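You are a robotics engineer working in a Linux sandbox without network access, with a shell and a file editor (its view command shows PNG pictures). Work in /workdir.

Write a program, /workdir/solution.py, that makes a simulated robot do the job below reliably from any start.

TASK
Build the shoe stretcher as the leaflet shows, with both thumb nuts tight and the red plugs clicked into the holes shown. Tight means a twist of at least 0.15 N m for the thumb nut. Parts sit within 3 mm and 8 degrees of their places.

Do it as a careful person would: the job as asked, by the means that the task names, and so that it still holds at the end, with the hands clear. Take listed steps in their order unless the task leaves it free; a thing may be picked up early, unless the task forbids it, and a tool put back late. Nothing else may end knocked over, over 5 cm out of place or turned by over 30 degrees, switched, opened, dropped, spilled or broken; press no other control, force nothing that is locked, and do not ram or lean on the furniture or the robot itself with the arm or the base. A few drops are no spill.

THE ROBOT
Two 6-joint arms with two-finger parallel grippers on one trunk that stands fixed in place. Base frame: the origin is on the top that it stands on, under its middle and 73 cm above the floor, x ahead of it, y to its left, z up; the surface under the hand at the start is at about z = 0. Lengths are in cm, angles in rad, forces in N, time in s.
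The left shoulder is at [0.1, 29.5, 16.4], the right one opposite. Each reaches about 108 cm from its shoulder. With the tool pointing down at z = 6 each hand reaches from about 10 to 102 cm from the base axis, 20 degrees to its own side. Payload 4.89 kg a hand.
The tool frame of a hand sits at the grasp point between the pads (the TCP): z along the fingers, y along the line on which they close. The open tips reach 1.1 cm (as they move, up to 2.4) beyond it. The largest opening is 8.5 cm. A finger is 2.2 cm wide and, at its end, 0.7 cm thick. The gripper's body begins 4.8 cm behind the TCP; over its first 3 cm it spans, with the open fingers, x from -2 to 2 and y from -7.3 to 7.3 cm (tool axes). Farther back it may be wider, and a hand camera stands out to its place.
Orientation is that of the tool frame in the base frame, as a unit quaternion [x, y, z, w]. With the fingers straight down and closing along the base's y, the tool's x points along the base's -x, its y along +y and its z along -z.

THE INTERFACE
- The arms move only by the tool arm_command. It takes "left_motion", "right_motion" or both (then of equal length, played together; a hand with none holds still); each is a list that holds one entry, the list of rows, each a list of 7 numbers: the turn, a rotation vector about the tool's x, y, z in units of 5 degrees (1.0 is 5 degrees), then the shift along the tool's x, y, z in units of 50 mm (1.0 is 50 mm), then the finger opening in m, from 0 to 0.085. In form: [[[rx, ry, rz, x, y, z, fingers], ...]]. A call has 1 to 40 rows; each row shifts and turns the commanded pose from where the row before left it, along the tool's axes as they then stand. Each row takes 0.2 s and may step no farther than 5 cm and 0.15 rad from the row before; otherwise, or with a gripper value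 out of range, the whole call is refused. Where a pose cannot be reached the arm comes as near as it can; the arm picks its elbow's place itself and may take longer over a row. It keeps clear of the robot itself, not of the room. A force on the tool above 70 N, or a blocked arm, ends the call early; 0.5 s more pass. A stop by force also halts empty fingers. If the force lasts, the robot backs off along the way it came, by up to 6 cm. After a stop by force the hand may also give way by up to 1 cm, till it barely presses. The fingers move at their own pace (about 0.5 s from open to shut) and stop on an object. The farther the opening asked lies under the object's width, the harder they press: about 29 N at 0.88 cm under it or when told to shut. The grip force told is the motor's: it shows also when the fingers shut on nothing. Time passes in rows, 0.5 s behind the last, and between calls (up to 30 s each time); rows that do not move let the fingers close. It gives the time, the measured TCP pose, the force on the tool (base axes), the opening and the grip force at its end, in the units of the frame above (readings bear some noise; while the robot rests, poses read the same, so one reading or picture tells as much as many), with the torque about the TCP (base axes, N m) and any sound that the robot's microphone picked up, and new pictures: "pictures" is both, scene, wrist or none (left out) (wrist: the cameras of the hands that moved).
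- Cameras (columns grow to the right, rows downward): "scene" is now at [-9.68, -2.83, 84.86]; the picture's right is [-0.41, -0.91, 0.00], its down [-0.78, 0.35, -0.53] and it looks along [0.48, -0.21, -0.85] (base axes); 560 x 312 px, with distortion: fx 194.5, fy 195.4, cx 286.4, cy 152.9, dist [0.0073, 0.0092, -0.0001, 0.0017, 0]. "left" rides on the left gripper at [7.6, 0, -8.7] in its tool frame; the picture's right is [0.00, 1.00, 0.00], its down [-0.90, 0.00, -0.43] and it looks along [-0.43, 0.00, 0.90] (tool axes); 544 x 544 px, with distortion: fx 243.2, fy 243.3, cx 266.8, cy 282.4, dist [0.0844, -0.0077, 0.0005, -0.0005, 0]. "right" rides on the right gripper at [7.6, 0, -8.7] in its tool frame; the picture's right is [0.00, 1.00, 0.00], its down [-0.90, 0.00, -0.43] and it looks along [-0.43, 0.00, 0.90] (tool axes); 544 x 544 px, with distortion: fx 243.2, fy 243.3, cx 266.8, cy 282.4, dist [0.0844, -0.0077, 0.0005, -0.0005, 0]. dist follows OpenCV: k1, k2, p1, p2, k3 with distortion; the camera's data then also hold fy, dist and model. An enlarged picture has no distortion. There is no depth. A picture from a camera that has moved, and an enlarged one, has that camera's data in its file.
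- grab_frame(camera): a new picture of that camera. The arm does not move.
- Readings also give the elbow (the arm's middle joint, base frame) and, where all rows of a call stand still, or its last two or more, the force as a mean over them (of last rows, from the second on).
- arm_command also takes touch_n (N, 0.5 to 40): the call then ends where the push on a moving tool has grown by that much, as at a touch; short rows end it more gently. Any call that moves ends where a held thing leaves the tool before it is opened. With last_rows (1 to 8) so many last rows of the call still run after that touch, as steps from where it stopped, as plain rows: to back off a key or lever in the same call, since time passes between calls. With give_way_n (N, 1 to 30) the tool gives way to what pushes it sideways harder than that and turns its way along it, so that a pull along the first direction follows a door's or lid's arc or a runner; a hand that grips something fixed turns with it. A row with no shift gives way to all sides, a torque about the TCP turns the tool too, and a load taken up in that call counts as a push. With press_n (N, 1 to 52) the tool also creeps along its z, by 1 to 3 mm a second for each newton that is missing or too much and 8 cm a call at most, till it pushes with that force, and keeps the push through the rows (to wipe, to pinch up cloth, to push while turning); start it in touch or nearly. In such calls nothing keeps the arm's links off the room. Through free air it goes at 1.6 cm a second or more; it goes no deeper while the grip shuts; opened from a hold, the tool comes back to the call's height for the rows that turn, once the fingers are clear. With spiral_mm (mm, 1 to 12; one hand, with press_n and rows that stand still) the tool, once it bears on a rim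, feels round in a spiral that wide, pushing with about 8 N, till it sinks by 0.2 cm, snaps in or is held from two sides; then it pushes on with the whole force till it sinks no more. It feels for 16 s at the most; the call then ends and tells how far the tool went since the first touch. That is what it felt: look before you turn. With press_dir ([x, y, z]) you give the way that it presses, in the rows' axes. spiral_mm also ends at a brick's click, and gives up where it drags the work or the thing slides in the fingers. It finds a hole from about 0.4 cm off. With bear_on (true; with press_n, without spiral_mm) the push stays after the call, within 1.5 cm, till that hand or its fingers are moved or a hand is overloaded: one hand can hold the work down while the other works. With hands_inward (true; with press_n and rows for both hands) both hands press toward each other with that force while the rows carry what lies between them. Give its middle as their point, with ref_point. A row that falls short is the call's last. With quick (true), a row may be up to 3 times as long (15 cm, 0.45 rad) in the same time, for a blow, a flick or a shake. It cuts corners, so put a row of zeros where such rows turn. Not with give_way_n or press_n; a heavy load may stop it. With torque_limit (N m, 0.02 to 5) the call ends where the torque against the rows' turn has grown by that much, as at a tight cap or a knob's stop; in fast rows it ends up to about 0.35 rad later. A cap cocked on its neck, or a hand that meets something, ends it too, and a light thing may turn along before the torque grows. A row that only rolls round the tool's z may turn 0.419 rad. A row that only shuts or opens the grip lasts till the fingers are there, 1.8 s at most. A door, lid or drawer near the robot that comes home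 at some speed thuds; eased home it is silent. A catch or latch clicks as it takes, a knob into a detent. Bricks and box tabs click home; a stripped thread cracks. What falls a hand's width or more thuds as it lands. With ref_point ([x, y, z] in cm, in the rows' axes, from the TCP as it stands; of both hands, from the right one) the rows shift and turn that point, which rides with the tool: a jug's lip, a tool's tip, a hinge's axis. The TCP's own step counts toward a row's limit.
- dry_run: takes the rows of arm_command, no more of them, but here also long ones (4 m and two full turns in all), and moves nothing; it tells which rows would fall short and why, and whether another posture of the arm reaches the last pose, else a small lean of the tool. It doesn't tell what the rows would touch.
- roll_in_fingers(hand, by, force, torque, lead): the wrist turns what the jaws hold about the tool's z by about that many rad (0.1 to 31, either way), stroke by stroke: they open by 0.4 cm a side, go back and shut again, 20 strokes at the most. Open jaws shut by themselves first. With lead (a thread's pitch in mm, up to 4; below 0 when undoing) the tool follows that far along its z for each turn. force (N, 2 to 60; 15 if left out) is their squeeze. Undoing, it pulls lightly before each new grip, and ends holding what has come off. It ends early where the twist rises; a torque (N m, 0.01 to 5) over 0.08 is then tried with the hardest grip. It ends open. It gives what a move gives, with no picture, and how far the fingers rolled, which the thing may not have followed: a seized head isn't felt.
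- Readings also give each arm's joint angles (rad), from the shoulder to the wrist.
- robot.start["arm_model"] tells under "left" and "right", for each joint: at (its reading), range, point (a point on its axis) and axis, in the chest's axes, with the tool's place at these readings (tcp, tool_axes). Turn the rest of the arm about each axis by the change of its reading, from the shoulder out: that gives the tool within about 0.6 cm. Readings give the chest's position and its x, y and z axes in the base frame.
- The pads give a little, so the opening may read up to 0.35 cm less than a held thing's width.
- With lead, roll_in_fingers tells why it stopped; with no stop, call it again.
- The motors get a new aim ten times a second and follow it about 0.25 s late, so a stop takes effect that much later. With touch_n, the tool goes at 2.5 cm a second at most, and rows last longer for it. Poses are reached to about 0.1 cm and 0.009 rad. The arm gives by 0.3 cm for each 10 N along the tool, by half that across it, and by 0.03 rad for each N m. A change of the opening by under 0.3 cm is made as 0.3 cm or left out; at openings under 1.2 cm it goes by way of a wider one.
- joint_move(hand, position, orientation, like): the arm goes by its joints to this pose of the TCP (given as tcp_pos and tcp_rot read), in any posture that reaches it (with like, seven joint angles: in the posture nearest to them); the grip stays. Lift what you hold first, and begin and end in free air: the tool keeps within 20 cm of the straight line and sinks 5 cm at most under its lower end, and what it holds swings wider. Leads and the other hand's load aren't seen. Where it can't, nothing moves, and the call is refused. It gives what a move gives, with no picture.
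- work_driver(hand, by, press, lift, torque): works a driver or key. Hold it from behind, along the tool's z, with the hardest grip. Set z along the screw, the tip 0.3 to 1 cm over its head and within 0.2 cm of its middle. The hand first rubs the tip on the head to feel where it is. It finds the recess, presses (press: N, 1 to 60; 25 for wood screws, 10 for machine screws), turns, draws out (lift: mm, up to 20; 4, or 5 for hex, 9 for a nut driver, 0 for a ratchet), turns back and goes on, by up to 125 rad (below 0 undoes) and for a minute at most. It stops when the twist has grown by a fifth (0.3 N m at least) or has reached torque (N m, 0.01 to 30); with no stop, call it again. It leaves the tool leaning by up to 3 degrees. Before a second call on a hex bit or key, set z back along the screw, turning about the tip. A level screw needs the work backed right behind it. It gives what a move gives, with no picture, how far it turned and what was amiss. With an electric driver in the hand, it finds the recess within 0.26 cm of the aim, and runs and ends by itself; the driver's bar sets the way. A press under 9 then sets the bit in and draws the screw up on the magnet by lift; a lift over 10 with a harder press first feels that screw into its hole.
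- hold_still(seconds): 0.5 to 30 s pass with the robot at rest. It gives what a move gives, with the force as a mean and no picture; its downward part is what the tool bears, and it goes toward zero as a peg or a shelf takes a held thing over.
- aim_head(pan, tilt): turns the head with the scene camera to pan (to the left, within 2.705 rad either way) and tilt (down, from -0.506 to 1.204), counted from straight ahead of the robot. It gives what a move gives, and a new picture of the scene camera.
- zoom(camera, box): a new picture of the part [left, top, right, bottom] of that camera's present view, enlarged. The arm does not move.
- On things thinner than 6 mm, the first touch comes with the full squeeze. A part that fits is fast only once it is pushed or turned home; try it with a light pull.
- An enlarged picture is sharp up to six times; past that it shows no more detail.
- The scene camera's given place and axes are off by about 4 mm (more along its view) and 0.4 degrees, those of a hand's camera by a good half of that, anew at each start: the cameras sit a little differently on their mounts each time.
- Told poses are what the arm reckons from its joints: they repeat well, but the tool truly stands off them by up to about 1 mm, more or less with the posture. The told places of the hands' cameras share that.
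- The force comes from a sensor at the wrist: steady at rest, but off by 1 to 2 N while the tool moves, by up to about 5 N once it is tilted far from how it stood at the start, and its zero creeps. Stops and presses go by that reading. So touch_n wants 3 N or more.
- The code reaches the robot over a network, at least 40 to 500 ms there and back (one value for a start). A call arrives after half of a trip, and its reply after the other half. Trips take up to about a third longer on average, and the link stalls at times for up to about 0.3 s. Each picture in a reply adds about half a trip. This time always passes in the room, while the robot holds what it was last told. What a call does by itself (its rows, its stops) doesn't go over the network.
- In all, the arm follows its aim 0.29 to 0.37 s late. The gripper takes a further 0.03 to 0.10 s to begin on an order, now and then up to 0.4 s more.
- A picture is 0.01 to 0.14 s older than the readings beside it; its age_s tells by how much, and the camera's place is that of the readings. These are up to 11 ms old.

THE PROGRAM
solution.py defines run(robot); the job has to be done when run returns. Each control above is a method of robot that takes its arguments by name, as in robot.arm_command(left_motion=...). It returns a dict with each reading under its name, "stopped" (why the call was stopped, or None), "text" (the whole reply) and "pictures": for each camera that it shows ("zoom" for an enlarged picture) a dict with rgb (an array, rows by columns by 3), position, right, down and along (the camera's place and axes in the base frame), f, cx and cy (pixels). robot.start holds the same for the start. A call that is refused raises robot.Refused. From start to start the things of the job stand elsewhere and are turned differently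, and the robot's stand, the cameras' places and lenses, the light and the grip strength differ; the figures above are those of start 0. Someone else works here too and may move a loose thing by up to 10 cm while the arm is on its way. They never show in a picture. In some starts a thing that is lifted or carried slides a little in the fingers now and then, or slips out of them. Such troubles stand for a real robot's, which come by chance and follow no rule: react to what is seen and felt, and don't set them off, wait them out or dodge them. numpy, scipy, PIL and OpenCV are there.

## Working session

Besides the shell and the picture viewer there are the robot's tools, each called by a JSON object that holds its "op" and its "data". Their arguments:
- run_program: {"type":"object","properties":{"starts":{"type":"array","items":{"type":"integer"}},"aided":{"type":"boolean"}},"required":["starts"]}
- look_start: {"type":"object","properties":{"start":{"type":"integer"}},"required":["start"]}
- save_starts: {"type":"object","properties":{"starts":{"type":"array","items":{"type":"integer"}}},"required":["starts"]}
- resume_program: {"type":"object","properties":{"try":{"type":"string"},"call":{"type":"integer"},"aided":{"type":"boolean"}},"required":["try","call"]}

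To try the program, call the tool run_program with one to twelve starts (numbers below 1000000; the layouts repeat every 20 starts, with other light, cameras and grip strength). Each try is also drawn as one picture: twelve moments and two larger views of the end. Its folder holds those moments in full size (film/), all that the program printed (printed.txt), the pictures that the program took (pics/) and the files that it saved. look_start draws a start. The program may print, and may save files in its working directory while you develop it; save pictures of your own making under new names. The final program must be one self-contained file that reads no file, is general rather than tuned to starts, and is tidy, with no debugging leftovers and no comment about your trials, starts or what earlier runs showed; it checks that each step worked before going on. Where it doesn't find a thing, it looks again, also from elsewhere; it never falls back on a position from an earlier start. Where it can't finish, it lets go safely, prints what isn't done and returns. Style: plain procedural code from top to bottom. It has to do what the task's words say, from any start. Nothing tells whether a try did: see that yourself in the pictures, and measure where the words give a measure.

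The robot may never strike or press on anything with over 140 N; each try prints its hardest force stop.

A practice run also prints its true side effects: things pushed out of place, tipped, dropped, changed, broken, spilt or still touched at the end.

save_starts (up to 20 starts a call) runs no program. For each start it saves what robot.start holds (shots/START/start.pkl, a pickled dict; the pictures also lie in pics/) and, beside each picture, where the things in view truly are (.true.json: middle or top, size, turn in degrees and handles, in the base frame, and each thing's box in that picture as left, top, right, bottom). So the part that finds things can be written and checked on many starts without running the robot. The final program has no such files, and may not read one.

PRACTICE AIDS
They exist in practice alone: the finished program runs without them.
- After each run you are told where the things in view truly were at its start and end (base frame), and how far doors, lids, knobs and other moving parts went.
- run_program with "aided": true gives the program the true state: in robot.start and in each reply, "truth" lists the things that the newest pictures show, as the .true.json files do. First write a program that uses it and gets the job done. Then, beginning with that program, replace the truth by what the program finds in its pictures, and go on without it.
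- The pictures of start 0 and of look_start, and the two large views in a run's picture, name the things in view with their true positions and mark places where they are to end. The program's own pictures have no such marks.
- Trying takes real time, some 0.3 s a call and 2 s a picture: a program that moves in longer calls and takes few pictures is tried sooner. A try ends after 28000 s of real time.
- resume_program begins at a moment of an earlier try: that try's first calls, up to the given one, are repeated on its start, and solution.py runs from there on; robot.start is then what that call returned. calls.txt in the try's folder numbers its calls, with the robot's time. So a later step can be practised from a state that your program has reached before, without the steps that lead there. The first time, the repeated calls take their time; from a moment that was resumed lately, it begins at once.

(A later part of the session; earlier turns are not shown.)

```bash
cd /workdir && sed -n 319,410p runs/013_start68/log.txt | cut -c1-330; sed -n 452,474p runs/013_start68/log.txt | cut -c1-330
```

```text
== fit_plate [689s]
== take left plate [689s]
== inspect left plate [689s]
   #266 t534 R 17  [ 38.01 -51.91  28.11] y0.1 F[-0.39, 0.04, 0.2] T[-0.08, 0.01, 0.0] w4.0 g0.1 
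   #268 t539 L 17  [48.88  3.35 14.07] y-28.7 F[0.37, -0.3, 0.22] T[-0.07, 0.08, -0.01] w4.0 g0.1 
  fit060 v[71] plate q 0.87 [42.52  7.05  1.61] yaw 89.7 lean [ 0.5 -0.2] | moved [ 0.06 -0.24  0.04] [-0.3 -0.5  0.1] | true-fit [-0.02 -0.05  0.14] yaw -90.0 tilt 0
   #271 t542 L 8  [42.55  7.06 12.29] y0.0 F[-0.31, -0.26, 0.26] T[0.08, -0.05, -0.01] w4.6 g0.0 
   #272 t547 L 17 {'touch_n': 8} [42.51  7.06  4.92] y-0.5 F[-0.09, 0.05, 0.45] T[0.02, 0.0, 0.01] w4.6 g0.0 
  fit061 v[71, 72] plate q 0.84 [42.52  7.04  1.66] yaw -90.3 lean [-0.8 -0.5] | moved [0.01 0.   0.05] [ 0.5 -0.8 -0.1] | true-fit [-0.02 -0.04  0.09] yaw -90.0 tilt 0
  fit062 v[72] plate q 0.81 [42.49  7.03  1.7 ] yaw -90.3 lean [-0.8 -0.3] | moved [ 0.01 -0.02  0.03] [-0.1  0.   0.1] | true-fit [ 0.01 -0.03  0.05] yaw -90.0 tilt 0
   #274 t549 L 3  [42.51  7.06  4.92] y-0.5 F[-0.24, 0.14, 0.48] T[-0.01, -0.05, 0.01] w4.6 g0.1 
   #275 t551 L 5 {'touch_n': 6} [42.52  7.07  3.71] y-0.5 F[0.27, -0.29, 0.27] T[0.01, 0.02, 0.02] w4.6 g0.1 
   #276 t552 L 1  [42.51  7.07  3.71] y-0.5 F[0.13, -0.16, 0.61] T[0.06, 0.09, 0.01] w2.81 g38.8 
   #277 t554 L 6  [42.47  7.04  5.2 ] y-0.5 F[-0.13, -0.5, -0.29] T[0.12, 0.0, 0.0] w2.81 g38.4 
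   #278 t556 L 6  [42.5   7.05 12.29] y-0.5 F[-0.55, -0.41, -0.75] T[0.1, -0.07, -0.01] w2.81 g38.5 
  fit063 v[73] plate q 0.93 [42.54  7.05 10.23] yaw -90.4 lean [-0.  -0.4] | moved [ 0.    0.04 -0.02] [ 0.4 -0.  -0.1] | true-fit [-0.04 -0.05  0.02] yaw -90.0 tilt 0
== put_on left spindle [719s]
   #282 t561 L 11  [37.96 -7.78 12.28] y5.5 F[0.15, -0.48, -0.29] T[-0.02, 0.09, 0.01] w2.81 g38.3 
  fit064 v[74] spindle q 0.73 [31.43 -2.77  1.05] yaw -84.6 lean [0.1 0.1] | moved [-0.13  0.01 -0.03] [-0.3  0.3 -0.1] | true-fit [-0.1  -0.01 -0.01] yaw -85.0 tilt 0
  fit065 v[74] spindle q 0.85 [31.39 -2.76  1.06] yaw -84.9 lean [0.1 0. ] | moved [-0.01 -0.04  0.01] [ 0.  -0.  -0.3] | true-fit [-0.09 -0.01 -0.02] yaw -85.0 tilt 0
   #284 t564 L 8  [31.33 -2.78 10.27] y5.0 F[-0.23, -0.16, -0.41] T[-0.01, -0.03, 0.01] w2.81 g38.4 
  fit066 v[75] plate q 0.81 [31.3  -2.79  8.22] yaw -84.9 lean [0.1 0.3] | moved [ 0.01 -0.05  0.02] [-0.1 -0.  -0. ] | true-fit [-0.   -0.01  0.03] yaw -85.0 tilt 1
   #286 t566 L 3  [31.42 -2.8   9.31] y5.4 F[-0.53, -0.24, 0.17] T[0.09, -0.09, 0.0] w2.81 g38.7 
  fit067 v[76] plate q 0.79 [31.42 -2.8   7.26] yaw -84.4 lean [-0.  -0.1] | moved [-0.01  0.03 -0.01] [ 0.1 -0.   0.2] | true-fit [-0.02  0.   -0.01] yaw -84.0 tilt 0
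   #288 t569 L 7  [31.33 -2.78  9.26] y5.3 F[-0.25, -0.13, -0.73] T[0.05, -0.02, -0.01] w2.81 g39.2 
   #289 t571 L 7  [31.39 -2.75  9.31] y5.4 F[-0.21, -0.33, -0.42] T[0.01, 0.0, -0.01] w2.81 g39.0 
   #290 t575 L 15 {'touch_n': 6} [31.43 -2.78  7.96] y5.3 F[-0.6, -1.0, 0.7] T[0.08, -0.1, 0.01] w2.81 g39.4 stopped in row 12 (left hand): the force on the tool changed by as much as was asked; the commanded pose now lies on the row's line, as far along as the tool got
   <- put_on [0.   0.   4.58] yaw 0.0 lean [0. 0.]
   #291 t576 L 1  [31.43 -2.77  7.96] y5.3 F[-0.67, -0.62, 0.04] T[0.08, -0.04, 0.0] w3.59 g0.2 
   #292 t578 L 5  [31.41 -2.77 12.32] y5.3 F[-0.63, -0.07, -0.2] T[0.04, -0.11, -0.02] w3.59 g0.1 
== check_seat left plate [760s]
  fit068 v[77] spindle q 0.70 [31.4  -2.79  1.03] yaw -84.6 lean [-0.1 -0.1] | moved [ 0.03 -0.03 -0.02] [ 0.1 -0.2 -0. ] | true-fit [-0.07  0.01  0.03] yaw -85.0 tilt 0
  fit069 v[77] plate q 0.82 [31.4  -2.84  5.68] yaw -84.7 lean [-0.2  0.9] | moved [0.05 0.   0.07] [-1.   0.  -0.1] | true-fit [ 0.    0.04 -0.03] yaw -84.0 tilt 0
== fit_nut nut 1 1 [762s]
== take left nut 1 [762s]
== inspect left nut 1 [762s]
   #295 t583 L 14  [52.78 30.26 13.95] y2.1 F[-0.14, 0.35, 0.09] T[0.03, -0.08, 0.0] w3.59 g0.0 
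  fit070 v[78] nut q 0.93 [45.27 30.07  0.86] yaw -0.1 lean [-0.1 -0.1] | moved [ 0.11  0.13 -0.01] [-0.1 -0.2 -0. ] | true-fit [ 0.03 -0.07  0.14] yaw 101.0 tilt 0
   #298 t586 L 6  [45.22 30.03 12.26] y-0.1 F[-0.54, -0.22, -0.28] T[0.08, 0.0, 0.01] w4.08 g0.0 
   #299 t590 L 16 {'touch_n': 8} [45.25 30.05  5.3 ] y0.0 F[-0.51, -0.05, -0.14] T[0.04, -0.11, 0.01] w4.08 g0.0 
  fit071 v[78, 79] nut q 0.89 [45.26 30.07  1.01] yaw -1.0 lean [0.2 0.2] | moved [-0.    0.    0.15] [ 0.2  0.2 -0.9] | true-fit [ 0.03 -0.07 -0.01] yaw 101.0 tilt 0
  fit072 v[79] nut q 0.87 [45.28 30.07  0.97] yaw -1.6 lean [0.2 0.2] | moved [ 0.02 -0.   -0.04] [ 0.   0.  -0.6] | true-fit [ 0.01 -0.06  0.03] yaw 101.0 tilt 0
   #301 t592 L 3  [45.29 30.06  5.41] y-1.3 F[-0.14, -0.02, -0.25] T[0.04, 0.02, 0.0] w4.08 g0.0 
   #302 t594 L 5 {'touch_n': 6} [45.29 30.04  3.99] y-1.3 F[0.05, 0.1, -0.27] T[0.0, 0.0, 0.01] w4.08 g0.2 
   #303 t596 L 1  [45.29 30.04  4.  ] y-1.3 F[-0.22, -0.02, 0.78] T[0.05, -0.02, 0.02] w2.24 g38.5 
   #304 t598 L 6  [45.27 30.06  5.46] y-1.3 F[0.27, -0.36, -0.03] T[0.07, 0.08, -0.02] w2.24 g38.5 
   #305 t600 L 6  [45.23 30.04 12.26] y-1.3 F[-0.98, -0.37, -0.29] T[0.04, -0.09, -0.01] w2.24 g38.9 
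  fit073 v[80] nut q 0.83 [45.21 30.05  9.25] yaw -1.0 lean [0.3 0.9] | moved [ 0.    0.01 -0.03] [ 0.2  0.9 -0. ] | true-fit [-0.02 -0.05  0.05] yaw 102.0 tilt 0
== put_on left spindle [784s]
   #309 t607 L 22  [ 32.49 -10.64  12.41] y-54.6 F[0.3, -0.43, -0.22] T[-0.05, 0.1, -0.01] w2.24 g38.8 
  fit074 v[81] spindle q 0.71 [31.46 -2.78  1.02] yaw -84.5 lean [0.4 0. ] | moved [-0.01  0.07 -0.01] [-0.   0.5  0.1] | true-fit [-0.13  0.02 -0.  ] yaw -85.0 tilt 0
  fit075 v[81] spindle q 0.88 [31.43 -2.73  1.03] yaw -84.9 lean [ 0.3 -0.1] | moved [-0.05 -0.03  0.01] [ 0.1 -0.1 -0.4] | true-fit [-0.12 -0.03 -0.01] yaw -85.0 tilt 0
   #311 t610 L 8  [33.56 -2.57 11.25] y-55.2 F[0.11, -0.41, -0.58] T[0.01, 0.03, 0.02] w2.24 g38.6 
  fit076 v[82] nut q 0.88 [33.57 -2.62  8.22] yaw -55.0 lean [0.6 0.2] | moved [ 0.05 -0.03 -0.02] [ 0.   0.1 -0.1] | true-fit [-0.07  0.03  0.08] yaw 48.0 tilt 0
   #313 t612 L 3  [33.45 -2.46 10.27] y-55.2 F[-0.59, -0.49, -0.12] T[0.08, -0.1, 0.02] w2.24 g39.1 
  fit077 v[83] nut q 0.88 [33.48 -2.55  7.22] yaw -55.0 lean [0.6 0.4] | moved [ 0.05 -0.01 -0.02] [-0.1  0.2  0. ] | true-fit [-0.09  0.06  0.08] yaw 48.0 tilt 0
   #315 t615 L 13 {'touch_n': 6} [33.51 -2.47  9.48] y-55.4 F[0.7, -1.0, 0.2] T[0.07, 0.01, -0.11] w2.21 g38.1 stopped in row 9 (left hand): the force on the tool changed by as much as was asked; the commanded pose now lies on the row's line, as far along as the tool got
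   <- put_on [0.   2.1  4.88] yaw 30.0 lean [0. 0.]
   #316 t616 L 1  [33.5  -2.47  9.47] y-55.4 F[0.15, -0.65, 0.28] T[0.1, 0.03, 0.02] w3.17 g0.1 
   #317 t618 L 4  [33.5  -2.47 12.33] y-55.4 F[-0.2, -0.56, -0.23] T[0.15, 0.01, -0.02] w3.17 g0.1 
== screw_tight nut 1 [806s]
== hold_knob [806s]
== inspect left spindle [806s]
   #319 t621 L 6  [36.71 -5.67 16.27] y-43.2 F[-0.29, 0.02, 0.29] T[-0.05, -0.01, 0.01] w3.17 g0.1 
  fit078 v[84] spindle q 0.66 [31.46 -2.72  1.09] yaw -84.3 lean [0.4 0.2] | moved [-0.06  0.01  0.06] [-0.1 -0.   0.2] | true-fit [-0.02 -0.04 -0.06] yaw -84.0 tilt 0
   #322 t625 L 11  [29.84 14.15 12.3 ] y-84.4 F[0.0, -0.37, -0.27] T[0.12, -0.06, 0.0] w4.37 g0.0 
   #323 t628 L 13 {'touch_n': 8} [29.81 14.14  7.26] y-84.6 F[0.14, -0.8, 0.15] T[0.21, -0.06, 0.01] w4.37 g0.0 
   #324 t630 L 3  [29.75 14.13  7.28] y-83.9 F[-0.31, -1.01, 0.46] T[0.22, -0.11, 0.03] w4.37 g0.1 
   #325 t633 L 8 {'touch_n': 6} [29.78 14.14  4.26] y-83.9 F[0.45, -0.92, -0.05] T[0.16, -0.04, -0.02] w4.37 g0.1 
   #326 t635 L 1  [29.77 14.15  4.28] y-84.0 F[-0.13, -0.35, 0.56] T[0.1, -0.07, -0.01] w3.04 g37.7 
   #327 t640 R 18  [33.5  -2.51 12.26] y35.7 F[-0.21, 0.89, 0.36] T[0.0, -0.04, 0.01] w3.28 g0.1 
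  fit079 v[85] spindle q 0.70 [31.47 -2.85  1.03] yaw -84.2 lean [-0.   0.3] | moved [ 0.11 -0.01 -0.07] [-0.3  0.   0.1] | true-fit [-0.03  0.08  0.02] yaw -84.0 tilt 0
  fit080 v[85] nut q 0.91 [33.57 -2.61  6.43] yaw 35.7 lean [-0.  0.] | moved [-0.    0.03 -0.05] [-0.  0. -0.] | true-fit [-0.07  0.01  0.07] yaw 51.0 tilt 0
   #329 t642 R 3  [33.6  -2.59 10.9 ] y35.7 F[-0.34, 0.27, 0.33] T[-0.03, -0.05, 0.0] w3.28 g0.0 
   #330 t644 R 5 {'touch_n': 6} [33.63 -2.61  9.47] y35.7 F[-0.28, 0.15, 0.48] T[-0.01, 0.0, 0.0] w3.28 g0.0 
   #331 t706 R roll_in_fingers {'hand': 'right', 'by': 31, 'force': 15, 'torque': 0.25, 'lead': 1.0} [33.5  -2.58  9.1 ] y-114.5 F[-0.22, 0.18, 0.23] T[-0.04, 0.0, -0.01] w3.33 g0.1 
      > fingers rolled: 18.326 | strokes: 7
   #332 t766 R roll_in_fingers {'hand': 'right', 'by': 31, 'force': 15, 'torque': 0.25, 'lead': 1.0} [33.52 -2.56  8.71] y-114.7 F[-0.36, 0.04, 0.04] T[0.04, -0.03, -0.01] w3.25 g0.1 
      > fingers rolled: 15.708 | strokes: 6
   #333 t800 R roll_in_fingers {'hand': 'right', 'by': 31, 'force': 15, 'torque': 0.25, 'lead': 1.0} [33.46 -2.6   8.62] y51.5 F[-0.72, 0.09, -0.02] T[-0.02, -0.08, -0.01] w3.25 g0.2 the twist at the wrist rose to the torque asked for
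      > fingers rolled: 4.189 | strokes: 4 | stopped: the twist at the wrist rose to the torque asked for
   #334 t802 R 1  [33.45 -2.6   8.63] y51.4 F[-0.97, -0.11, 0.63] T[0.03, 0.07, -0.01] w2.13 g34.9 
   #335 t803 R 4  [33.45 -2.59  8.63] y49.8 F[-0.22, 0.11, 0.2] T[-0.01, -0.16, 0.14] w2.13 g34.6 
   #336 t805 R 4  [33.45 -2.59  8.63] y48.2 F[-0.23, 0.18, 0.14] T[0.09, -0.07, 0.19] w2.16 g35.3 
   #337 t807 R 4  [33.44 -2.59  8.62] y45.9 F[-0.29, 0.24, 0.1] T[-0.08, -0.01, 0.25] w2.16 g35.6 
   #338 t808 R 1  [33.44 -2.59  8.62] y45.3 F[-0.51, 0.24, -0.07] T[-0.02, -0.07, -0.01] w3.35 g0.2 
   #339 t810 R 5  [33.47 -2.57 12.28] y45.3 F[-0.61, 0.08, -0.13] T[-0.03, -0.08, -0.02] w3.35 g0.1 
   #340 t812 L 1  [29.77 14.14  4.28] y-84.0 F[0.14, -0.88, -0.07] T[0.14, -0.01, -0.02] w4.45 g0.1 
   #341 t814 L 8  [29.7  14.22 12.27] y-84.0 F[0.56, -1.01, -0.37] T[0.13, 0.03, -0.06] w4.45 g0.0 
== check_seat right nut 1 [1419s]
  fit081 v[86] spindle q 0.72 [31.38 -2.81  0.98] yaw -84.6 lean [0.2 0.3] | moved [-0.05 -0.09 -0.05] [ 0.   0.2 -0.5] | true-fit [-0.07  0.04  0.06] yaw -85.0 tilt 0
  fit082 v[86] nut q 0.86 [33.46 -2.6   5.83] yaw -84.7 lean [-0.1  0.2] | moved [-0.03 -0.03 -0.02] [ 0.1 -0.3 -0. ] | true-fit [-0.07 -0.    0.07] yaw 26.0 tilt 0
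  fit093 v[94] nut q 0.90 [29.24 -2.99  6.47] yaw 35.2 lean [-0.  0.] | moved [0.   0.03 0.05] [ 0.  0. -0.] | true-fit [-0.04  0.09  0.03] yaw -120.0 tilt 0
   #380 t883 R 3  [29.27 -2.94 10.98] y35.5 F[-0.65, 0.48, 0.08] T[-0.13, -0.09, 0.0] w3.35 g0.1 
   #381 t885 R 5 {'touch_n': 6} [29.27 -2.96  9.48] y35.5 F[-1.02, 0.48, -0.03] T[-0.06, -0.17, 0.0] w3.35 g0.1 
   #382 t946 R roll_in_fingers {'hand': 'right', 'by': 31, 'force': 15, 'torque': 0.25, 'lead': 1.0} [29.17 -2.97  9.22] y-104.4 F[-0.88, 0.0, -0.06] T[-0.05, -0.13, -0.01] w3.25 g0.0 
      > fingers rolled: 18.151 | strokes: 7
   #383 t1017 R roll_in_fingers {'hand': 'right', 'by': 31, 'force': 15, 'torque': 0.25, 'lead': 1.0} [29.19 -2.93  8.86] y-104.5 F[-0.85, 0.29, -0.07] T[-0.04, -0.13, 0.01] w3.25 g0.0 
      > fingers rolled: 18.85 | strokes: 7
   #384 t1039 R roll_in_fingers {'hand': 'right', 'by': 31, 'force': 15, 'torque': 0.25, 'lead': 1.0} [29.12 -2.94  8.81] y68.7 F[-0.97, 0.51, 0.19] T[-0.04, -0.16, 0.0] w3.25 g0.1 the twist at the wrist rose to the torque asked for
      > fingers rolled: 0.908 | strokes: 2 | stopped: the twist at the wrist rose to the torque asked for
   #385 t1040 R 1  [29.11 -2.94  8.82] y68.5 F[-1.35, 0.39, 0.76] T[-0.09, -0.28, -0.03] w2.13 g35.0 
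   #386 t1042 R 4  [29.11 -2.93  8.81] y66.7 F[-0.8, 0.66, 0.57] T[-0.1, -0.16, 0.09] w2.13 g34.9 
   #387 t1044 R 4  [29.11 -2.93  8.81] y64.9 F[-0.69, 0.74, 0.59] T[-0.1, -0.07, 0.21] w2.13 g35.3 
   #388 t1046 R 4  [29.11 -2.92  8.81] y63.0 F[-0.69, 0.34, 0.71] T[-0.01, -0.08, 0.2] w2.16 g35.0 
   #389 t1047 R 4  [29.1  -2.92  8.81] y61.0 F[-0.59, 0.26, 0.56] T[-0.05, -0.1, 0.2] w2.16 g35.7 
   #390 t1049 R 4  [29.1  -2.92  8.81] y59.1 F[-0.71, 0.44, 0.41] T[-0.07, -0.25, 0.19] w2.16 g35.2 
   #391 t1051 R 4  [29.1  -2.92  8.81] y56.9 F[-0.37, 0.2, 0.58] T[-0.03, -0.11, 0.3] w2.16 g35.6 
   #392 t1052 R 1  [29.1  -2.92  8.81] y56.8 F[-0.49, 0.41, 0.2] T[-0.04, -0.05, -0.01] w3.35 g0.0 
   #393 t1054 R 5  [29.1  -2.92 12.31] y56.8 F[-0.62, 0.12, -0.14] T[-0.02, -0.07, -0.01] w3.35 g0.1 
   #394 t1056 L 1  [29.75 14.22  4.3 ] y-84.8 F[-0.1, -0.59, -0.34] T[0.12, -0.14, -0.01] w4.45 g0.1 
   #395 t1058 L 8  [29.74 14.21 12.23] y-84.8 F[-0.23, -0.83, -0.51] T[0.15, -0.1, -0.01] w4.45 g0.1 
== check_seat right nut 2 [2042s]
  fit094 v[95] spindle q 0.69 [31.22 -2.84  1.01] yaw -85.0 lean [0.3 0.2] | moved [ 0.02 -0.13  0.02] [-0.2  0.2 -0.4] | true-fit [-0.04  0.07  0.01] yaw -85.0 tilt 0
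  fit095 v[95] nut q 0.85 [29.09 -3.    5.93] yaw -85.1 lean [0.4 0.4] | moved [-0.05 -0.05  0.03] [-0.2  0.1 -0. ] | true-fit [ 0.01  0.11 -0.03] yaw -143.0 tilt 0
```

```bash
cd /workdir && sed -n 475,506p runs/013_start68/log.txt | cut -c1-300; sed -n 548,567p runs/013_start68/log.txt | cut -c1-250;  echo; sed -n 59,120p runs/013_start0/log.txt | cut -c1-220
```

```text
== fit_heel [2043s]
== take right heel [2043s]
== inspect right heel [2043s]
   #397 t1063 L 16  [38.   52.01 28.04] y0.2 F[-0.12, -0.59, -0.15] T[0.14, -0.01, -0.01] w4.45 g0.0 
   #399 t1066 R 9  [47.2   1.97 14.94] y33.8 F[-0.67, 0.55, 0.17] T[-0.04, -0.18, -0.01] w3.35 g0.0 
  fit096 v[96] heel q 0.84 [41.24 -1.92  0.99] yaw -18.5 lean [-0.2 -0.2] | moved [0.01 0.36 0.22] [ 0.3 -0.1 -0.3] | true-fit [-0.05  0.05  0.06] yaw -18.0 tilt 0
   #402 t1070 R 11  [41.05 -1.87 12.32] y-18.4 F[-0.35, 0.7, 0.29] T[-0.09, -0.05, -0.01] w7.05 g0.0 
   #403 t1074 R 12 {'touch_n': 8} [41.07 -1.83  7.69] y-18.4 F[-0.85, 0.48, 0.44] T[-0.05, -0.16, 0.0] w7.05 g0.1 
  fit097 v[96, 97] heel q 0.80 [41.23 -1.91  1.05] yaw -18.6 lean [0.1 0.1] | moved [-0.01  0.    0.06] [ 0.   0.2 -0.1] | true-fit [-0.05  0.05  0.  ] yaw -18.0 tilt 0
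  fit098 v[97] heel q 0.80 [41.25 -1.92  1.01] yaw -18.7 lean [0.1 0.4] | moved [ 0.02 -0.01 -0.04] [-0.1  0.2 -0.1] | true-fit [-0.07  0.06  0.04] yaw -18.0 tilt 0
   #405 t1076 R 3  [41.07 -1.84  7.78] y-18.8 F[-0.9, 0.41, 0.08] T[-0.07, -0.14, -0.01] w7.05 g0.1 
   #406 t1078 R 9 {'touch_n': 6} [41.05 -1.87  4.77] y-18.8 F[-0.7, 0.48, 0.58] T[-0.06, -0.12, 0.0] w7.05 g0.0 
   #407 t1080 R 1  [41.06 -1.87  4.81] y-18.9 F[-0.86, 0.45, 1.12] T[-0.06, -0.1, 0.0] w5.2 g39.0 
   #408 t1082 R 6  [41.05 -1.88  6.24] y-18.8 F[-0.85, 0.45, -0.82] T[-0.06, -0.11, -0.02] w5.2 g38.7 
   #409 t1084 R 6  [41.01 -1.9  11.81] y-18.8 F[-1.0, 0.2, 0.2] T[-0.01, -0.12, -0.03] w4.03 g0.0 stopped in row 4 (right hand): the held thing left the tool; the commanded pose is now the measured one
PRINT fit_heel: the heel is not in the fingers
== clear_hands [2060s]
   #410 t1085 L 1  [38.   52.   28.04] y0.2 F[0.05, -1.02, -0.54] T[0.14, -0.07, -0.01] w5.25 g0.0 
   #411 t1086 L 3  [37.98 52.02 28.16] y0.2 F[0.06, -0.65, -0.41] T[0.1, 0.01, 0.0] w5.25 g0.2 
   #412 t1088 R 1  [41.01 -1.9  11.8 ] y-18.8 F[-0.58, 0.39, -0.18] T[-0.03, -0.06, -0.02] w4.84 g0.0 
   #413 t1089 R 3  [41.01 -1.9  12.31] y-18.8 F[-0.89, 0.78, -0.38] T[-0.1, -0.12, -0.02] w4.84 g0.0 
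== fit_heel [2063s]
== take right heel [2063s]
== inspect right heel [2063s]
   #415 t1093 R 11  [47.21  2.42 22.29] y34.0 F[-0.92, 0.28, 0.05] T[-0.01, -0.12, -0.02] w4.84 g0.1 
  fit099 v[98] heel q 0.14 [41.29 -1.91  8.  ] yaw -29.8 lean [-2.2  0.4] | moved [ 0.07  0.07 -0.09] [ -2.5  -0.4 -11.2] | true-fit [-0.33  0.83 -6.95] yaw -15.0 tilt 0
== find heel [2066s]
   #418 t1096 R 9  [44.03 -1.95 22.08] y0.2 F[-0.66, 0.5, 0.41] T[-0.12, -0.01, 0.04] w4.84 g0.0 
  search v99 heel: 0.51 [40.85 -0.98  0.97] yaw -14.7 lean [1.1 2.7] ; 0.34 [40.79 -0.87  1.03] yaw 79.0 lean [-0.1  1.1] ; 0.28 [40.8  -0.88  1.09] yaw 111.4 lean [0.7 0.4]  | true-fit [0.04 0.07 0.07] yaw -15.0 tilt 0
  search v100 heel: 0.77 [40.98 -0.98  0.97] yaw -14.8 lean [-0.2  0.2] ; 0.76 [40.98 -0.98  0.97] yaw -14.9 lean [-0.2  0.2] ; 0.38 [40.97 -0.83  0.96] yaw 13.1 lean [1.5 0.3]  | true-fit [0.01 0.02 0.08] yaw -15.0 tilt 0
   #422 t1102 R 10  [46.91  3.4  15.21] y35.5 F[-0.31, 0.52, 0.16] T[-0.03, -0.07, -0.01] w4.84 g0.0 
  fit100 v[101] heel q 0.85 [40.99 -0.99  0.95] yaw -14.8 lean [-0.2 -0.1] | moved [ 0.01 -0.02 -0.02] [ 0.1 -0.2 -0. ] | true-fit [0.01 0.04 0.1 ] yaw -15.0 tilt 0
== put_on right left half [2136s]
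   #462 t1171 R 13  [39.26 -2.08 12.31] y94.5 F[-0.36, 0.78, 0.07] T[-0.01, -0.02, -0.01] w1.69 g38.7 
  fit114 v[111] spindle q 0.78 [31.26 -2.8   1.08] yaw -85.4 lean [-0.  0.] | moved [-0.07  0.1   0.06] [-0.1 -0.2  0.1] | true-fit [-0.1   0.01 -0.03] yaw -85.0 tilt 0
  fit115 v[111] left half q 0.76 [33.33 -2.63  1.48] yaw -85.0 lean [ 0. -0.] | moved [ 0.   -0.03  0.03] [0.1 0.1 0.3] | true-fit [-0.07 -0.02 -0.08] yaw -85.0 tilt 0
   #464 t1175 R 9  [34.28 -8.37  8.77] y94.5 F[-0.39, 0.78, 0.07] T[-0.03, -0.09, 0.0] w1.69 g38.2 
  fit116 v[112] plug q 0.92 [34.29 -8.45  6.26] yaw 94.5 lean [0.  0.1] | moved [-0.06  0.03  0.  ] [ 0.1  0.  -0.1] | true-fit [ 0.01  0.05 -0.06] yaw -26.0 tilt 0
   #466 t1177 R 3  [34.27 -8.28  7.81] y94.9 F[-0.32, 0.92, 0.21] T[-0.11, -0.01, 0.0] w1.69 g38.9 
  fit117 v[113] plug q 0.91 [34.3  -8.37  5.3 ] yaw 95.0 lean [0.2 0.1] | moved [-0.01 -0.02  0.  ] [-0.1 -0.2  0.1] | true-fit [ 0.    0.07 -0.1 ] yaw -25.0 tilt 0
   #468 t1180 R 12 {'touch_n': 6} [34.28 -8.29  6.73] y94.9 F[-0.5, 0.9, 1.2] T[-0.1, -0.08, 0.01] w1.69 g38.1 stopped in row 11 (right hand): the force on the tool changed by as much as was asked; the commanded pose now lies on the row's line, as fa
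   <- put_on [5.8  2.6  2.98] yaw 180.0 lean [0. 0.]
   #469 t1182 R 5 {'press_n': 10} [34.32 -8.26  6.71] y94.9 F[-1.67, -0.05, 8.48] T[-0.19, -0.05, 0.01] w1.69 g39.2 
   #470 t1184 R 5 {'press_n': 20} [34.32 -8.25  6.69] y94.9 F[-2.2, -2.15, 17.76] T[-0.18, -0.05, 0.01] w1.69 g38.9 
   #471 t1186 R 5 {'press_n': 30} [34.34 -8.29  6.6 ] y95.1 F[-5.38, -3.96, 28.09] T[-0.27, 0.14, 0.01] w1.69 g39.0 
      > heard: snap
   #472 t1188 R 5  [34.35 -8.28  6.6 ] y95.1 F[-5.01, -2.53, 22.39] T[-0.18, 0.04, 0.01] w1.69 g38.8 
   #473 t1190 R 1  [34.34 -8.28  6.6 ] y95.1 F[-0.37, 0.88, 0.63] T[-0.09, -0.06, 0.0] w2.65 g0.0 
   #474 t1192 R 6  [34.27 -8.3  11.51] y95.1 F[-0.63, 0.62, -0.12] T[-0.12, -0.02, -0.03] w2.65 g0.1 
== check_seat right plug 1 [2175s]
  fit118 v[114] spindle q 0.76 [31.24 -2.83  1.05] yaw -85.1 lean [-0.2  0.5] | moved [ 0.03 -0.03 -0.03] [-0.5 -0.1  0.3] | true-fit [-0.08  0.03  0.02] yaw -85.0 tilt 0
  fit119 v[114] plug q 0.92 [34.33 -8.36  4.09] yaw -85.1 lean [-0.2  0.3] | moved [-0.02 -0.02  0.07] [ 0.2  0.  -0. ] | true-fit [-0.03  0.06 -0.09] yaw -25.0 tilt 0

== inspect right spindle [59s]
   #27 t39 R 12  [32.73 -8.59 15.98] y33.1 F[-0.05, 0.22, -0.38] T[0.04, -0.04, -0.01] w8.53 g0.1 
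  fit001 v[19] spindle q 0.75 [ 21.98 -13.28   1.04] yaw -176.1 lean [ 0.1 -0.1] | moved [-0.17  0.21  0.11] [-0.2  0.6 -0.2] | true-fit [0.14 0.28 0.01] yaw -176.0 tilt 0
   #30 t41 R 7  [25.16 -8.82 16.21] y53.7 F[-0.11, -0.27, 0.03] T[0.03, 0.08, -0.01] w8.53 g0.1 
  fit002 v[20] spindle q 0.71 [ 22.07 -13.31   1.  ] yaw -176.1 lean [ 0.3 -0.5] | moved [-0.09  0.04 -0.04] [-0.2  0.5  0. ] | true-fit [0.07 0.32 0.01] yaw -176.0 tilt 0
   #33 t44 R 10  [ 22.   -11.86  13.86] y88.3 F[-0.17, -0.47, 0.01] T[0.1, -0.02, 0.01] w8.53 g0.1 
  fit003 v[21] spindle q 0.70 [ 22.25 -13.3    1.11] yaw -176.1 lean [-0.1 -0.4] | moved [-0.27  0.04  0.07] [ 0.2  0.3 -0. ] | true-fit [-0.12  0.29 -0.09] yaw -176.0 tilt 0
   #36 t48 R 12  [ 19.39 -11.11  15.82] y140.0 F[0.4, -0.19, -0.32] T[0.02, 0.09, -0.02] w8.53 g0.1 
  fit004 v[22] spindle q 0.72 [ 22.41 -13.05   1.04] yaw -176.2 lean [ 0.1 -0.1] | moved [-0.45 -0.2  -0.  ] [-0.   0.  -0.1] | true-fit [-0.29  0.06  0.01] yaw -176.0 tilt 0
   #39 t52 R 18  [ 21.94 -13.29  16.79] y37.0 F[0.51, -0.67, -0.8] T[0.1, 0.06, 0.03] w8.53 g0.1 
  fit005 v[23] spindle q 0.70 [ 22.04 -13.27   0.92] yaw -176.1 lean [0.1 0.1] | moved [-0.07 -0.   -0.12] [-0.  -0.1 -0. ] | true-fit [0.07 0.27 0.14] yaw -176.0 tilt 0
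   #42 t56 R 13  [ 23.36 -13.63  13.96] y-14.7 F[-0.09, 0.15, -0.66] T[-0.02, 0.05, 0.01] w8.53 g0.1 
  fit006 v[24] spindle q 0.73 [ 21.78 -13.1    1.1 ] yaw -176.0 lean [ 0.5 -0.8] | moved [ 0.19 -0.19  0.07] [-0.4  0.8  0.2] | true-fit [ 0.38  0.11 -0.12] yaw -176.0 tilt 0
   #45 t59 R 12  [ 23.4  -16.26  15.75] y-66.3 F[0.18, -0.52, -0.44] T[0.06, 0.02, 0.0] w8.53 g0.0 
  fit007 v[25] spindle q 0.44 [ 21.92 -13.15   1.04] yaw -176.3 lean [-4.1 -0.2] | moved [ 0.05 -0.13  0.  ] [ 4.2 -0.1 -0.2] | true-fit [ 0.21 -0.05  0.02] yaw -176.0 tilt 0
   #48 t62 R 10  [ 21.01 -16.61  15.85] y-106.3 F[0.45, -0.2, -0.07] T[-0.01, 0.09, 0.0] w8.53 g0.0 
  fit008 v[26] spindle q 0.37 [ 22.07 -13.05   1.08] yaw -177.3 lean [ 1.4 -0.2] | moved [-0.11 -0.22  0.04] [-1.3  0.3 -1.2] | true-fit [ 0.05  0.21 -0.05] yaw -176.0 tilt 0
   #51 t71 R 40  [ 18.68 -13.22  15.86] y-179.9 F[0.0, -0.8, -0.4] T[0.1, -0.01, 0.01] w8.53 g0.1 
   #52 t72 R 2  [ 18.68 -13.22  15.85] y-180.0 F[0.11, -0.82, -0.43] T[0.08, 0.02, 0.01] w8.53 g0.0 
  fit009 v[27] spindle q 0.78 [ 22.39 -12.89   1.05] yaw -176.0 lean [ 0.1 -0.1] | moved [-0.44 -0.36  0.01] [-0.   0.1  0.1] | true-fit [-0.27 -0.11 -0.01] yaw -176.0 tilt 0
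== calibrate right [94s]
   <- calibrate [0.19 0.28 0.05] [ 0.  -0.1 -0. ] [ 22.1  -13.02   1.08] yaw -176.1 lean [ 0.2 -0.3] misfit 1.53
== tune_camera left [94s]
== inspect left spindle [94s]
   #54 t79 R 28  [ 38.06 -52.07  27.89] y0.1 F[0.43, -0.51, 0.14] T[0.03, 0.05, 0.0] w8.53 g0.1 
   #56 t84 L 23  [ 30.61 -18.94  16.3 ] y-56.4 F[-0.1, -0.22, -0.12] T[-0.08, -0.02, 0.0] w8.53 g0.1 
  fit010 v[28] spindle q 0.76 [ 21.65 -12.99   1.12] yaw -175.9 lean [0.2 0.2] | moved [ 0.45 -0.06  0.04] [-0.1 -0.6  0.1] | true-fit [ 0.45 -0.01 -0.05] yaw -176.0 tilt 0
   #59 t87 L 6  [ 25.69 -16.83  16.24] y-43.2 F[0.16, 0.18, -0.35] T[0.04, 0.06, 0.01] w8.53 g0.1 
  fit011 v[29] spindle q 0.77 [ 21.69 -13.09   1.1 ] yaw -175.9 lean [-0.2 -0.2] | moved [-0.04  0.1  -0.02] [0.5 0.4 0.1] | true-fit [ 0.43  0.06 -0.06] yaw -176.0 tilt 0
   #62 t90 L 10  [ 23.17 -13.16  14.08] y-9.1 F[0.84, 0.55, -0.83] T[-0.04, 0.15, 0.02] w8.53 g0.1 
  fit012 v[30] spindle q 0.79 [ 21.8  -13.28   1.14] yaw -175.8 lean [-0.  -0.4] | moved [-0.13  0.3   0.03] [0.3 0.6 0.1] | true-fit [ 0.33  0.25 -0.13] yaw -176.0 tilt 0
   #65 t93 L 12  [ 24.18 -10.66  15.99] y42.7 F[0.22, 0.19, -0.42] T[-0.01, 0.0, -0.01] w8.53 g0.0 
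  fit013 v[31] spindle q 0.43 [ 22.07 -13.06   1.09] yaw -176.4 lean [5.6 0.1] | moved [-0.41  0.1  -0.02] [-5.3  0.5 -0.4] | true-fit [ 0.04  0.37 -0.05] yaw -176.0 tilt 0
   #68 t98 L 18  [ 21.63 -13.02  16.91] y-60.7 F[0.83, 0.74, -0.77] T[-0.13, 0.1, -0.07] w8.53 g0.1 
  fit014 v[32] spindle q 0.68 [ 21.7  -12.97   1.02] yaw -175.9 lean [0.1 0.2] | moved [-0.05 -0.02 -0.1 ] [ 0.1  0.1 -0. ] | true-fit [ 0.41 -0.05  0.04] yaw -176.0 tilt 0
   #70 dry left hand would fall short: row 3, 4 (row 3: the arm would meet the other arm; short by 0.3 cm and 0.087 rad; no clear posture reaches the last pose from here; it does with the tool turned by [-0.227,
   #72 t102 L 18  [ 18.48 -14.07  15.97] y-163.8 F[0.43, 0.3, -0.19] T[-0.04, 0.06, 0.0] w8.53 g0.1 
  fit015 v[33] spindle q 0.81 [ 22.19 -12.67   1.12] yaw -176.0 lean [ 0.5 -0. ] | moved [-0.56 -0.28  0.  ] [-0.2  0.2 -0.1] | true-fit [-0.08 -0.32 -0.07] yaw -176.0 tilt 0
   #75 t105 L 10  [ 18.51 -11.63  16.01] y156.5 F[0.27, 0.2, -0.02] T[-0.02, 0.03, -0.03] w8.53 g0.0 
  fit016 v[34] spindle q 0.57 [ 21.9  -12.82   0.62] yaw -176.2 lean [ 1.4 -4. ] | moved [-0.26 -0.15 -0.5 ] [-0.8  4.3 -0.2] | true-fit [ 0.43 -0.11  0.12] yaw -176.0 tilt 0
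   #78 t114 L 40  [22.07 -9.61 15.94] y82.6 F[-0.5, 0.2, -0.6] T[-0.02, -0.09, 0.01] w8.53 g0.1 
   #79 t116 L 2  [22.07 -9.61 15.94] y82.5 F[-0.47, 0.17, -0.4] T[0.02, -0.09, 0.01] w8.53 g0.0 
  fit017 v[35] spindle q 0.29 [ 21.67 -13.05   0.87] yaw -176.3 lean [4.  0.3] | moved [-0.01  0.06 -0.25] [-3.8  0.2 -0.4] | true-fit [0.43 0.27 0.19] yaw -176.0 tilt 0
   #81 dry left hand would fall short: row 4, 5 (row 4: the arm would meet the other arm; short by 0.7 cm and 0.157 rad; no clear posture reaches the last pose from here; it does with the tool turned by [-0.122,
   #83 t120 L 14  [ 21.42 -13.02  16.51] y8.0 F[-0.7, 0.0, -0.07] T[0.01, -0.1, 0.01] w8.53 g0.1 
  fit018 v[36] spindle q 0.68 [ 21.9  -13.35   0.97] yaw -176.0 lean [-0.1 -0. ] | moved [-0.23  0.37 -0.15] [ 0.4  0.2 -0.1] | true-fit [0.21 0.33 0.08] yaw -176.0 tilt 0
== calibrate left [136s]
   <- calibrate [0.09 0.15 0.08] [-0.   0.4  0.1] [ 22.03 -13.03   1.04] yaw -175.9 lean [ 0.3 -0.4] misfit 13.87
PRINT tune_camera: the views of the spindle do not agree
== clear_hands [136s]
   #85 t121 L 1  [ 21.43 -13.02  16.52] y8.1 F[-0.77, 0.06, -0.1] T[0.01, -0.11, 0.0] w8.53 g0.1 
   #86 t122 L 3  [ 21.43 -13.02  16.62] y8.1 F[-0.77, -0.09, -0.05] T[0.01, -0.1, 0.0] w8.53 g0.1 
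   #87 t123 R 1  [ 38.06 -52.06  27.89] y0.1 F[0.3, -0.25, -0.01] T[0.02, 0.05, 0.01] w8.53 g0.1 
   #88 t124 R 3  [ 38.08 -52.04  27.99] y0.1 F[0.28, -0.37, -0.13] T[0.04, 0.06, 0.01] w8.53 g0.0 
== tune_camera left [139s]
== inspect left spindle [139s]
   #90 t127 L 13  [ 30.8  -19.    16.24] y-56.1 F[-0.17, 0.28, -0.14] T[-0.03, -0.05, 0.0] w8.53 g0.1 
  fit019 v[37] spindle q 0.76 [ 21.67 -13.     1.15] yaw -175.9 lean [0.2 0.1] | moved [ 0.36 -0.05  0.12] [ 0.  -0.5 -0. ] | true-fit [ 0.44 -0.01 -0.09] yaw -176.0 tilt 0
   #93 t130 L 6  [ 25.65 -16.79  16.3 ] y-43.3 F[-0.12, 0.36, -0.16] T[0.01, 0.0, 0.01] w8.53 g0.1 
  fit020 v[38] spindle q 0.77 [ 21.67 -13.13   1.07] yaw -175.9 lean [-0.2 -0.2] | moved [ 0.01  0.13 -0.08] [0.4 0.3 0. ] | true-fit [ 0.45  0.09 -0.04] yaw -176.0 tilt 0
   #96 t133 L 10  [ 23.17 -13.23  14.06] y-9.1 F[0.65, 0.71, -0.72] T[-0.08, 0.13, 0.04] w8.53 g0.0 
  fit021 v[39] spindle q 0.79 [ 21.8  -13.28   1.15] yaw -175.9 lean [-0.1 -0.5] | moved [-0.12  0.29 -0.  ] [0.4 0.6 0. ] | true-fit [ 0.33  0.25 -0.13] yaw -176.0 tilt 0
```

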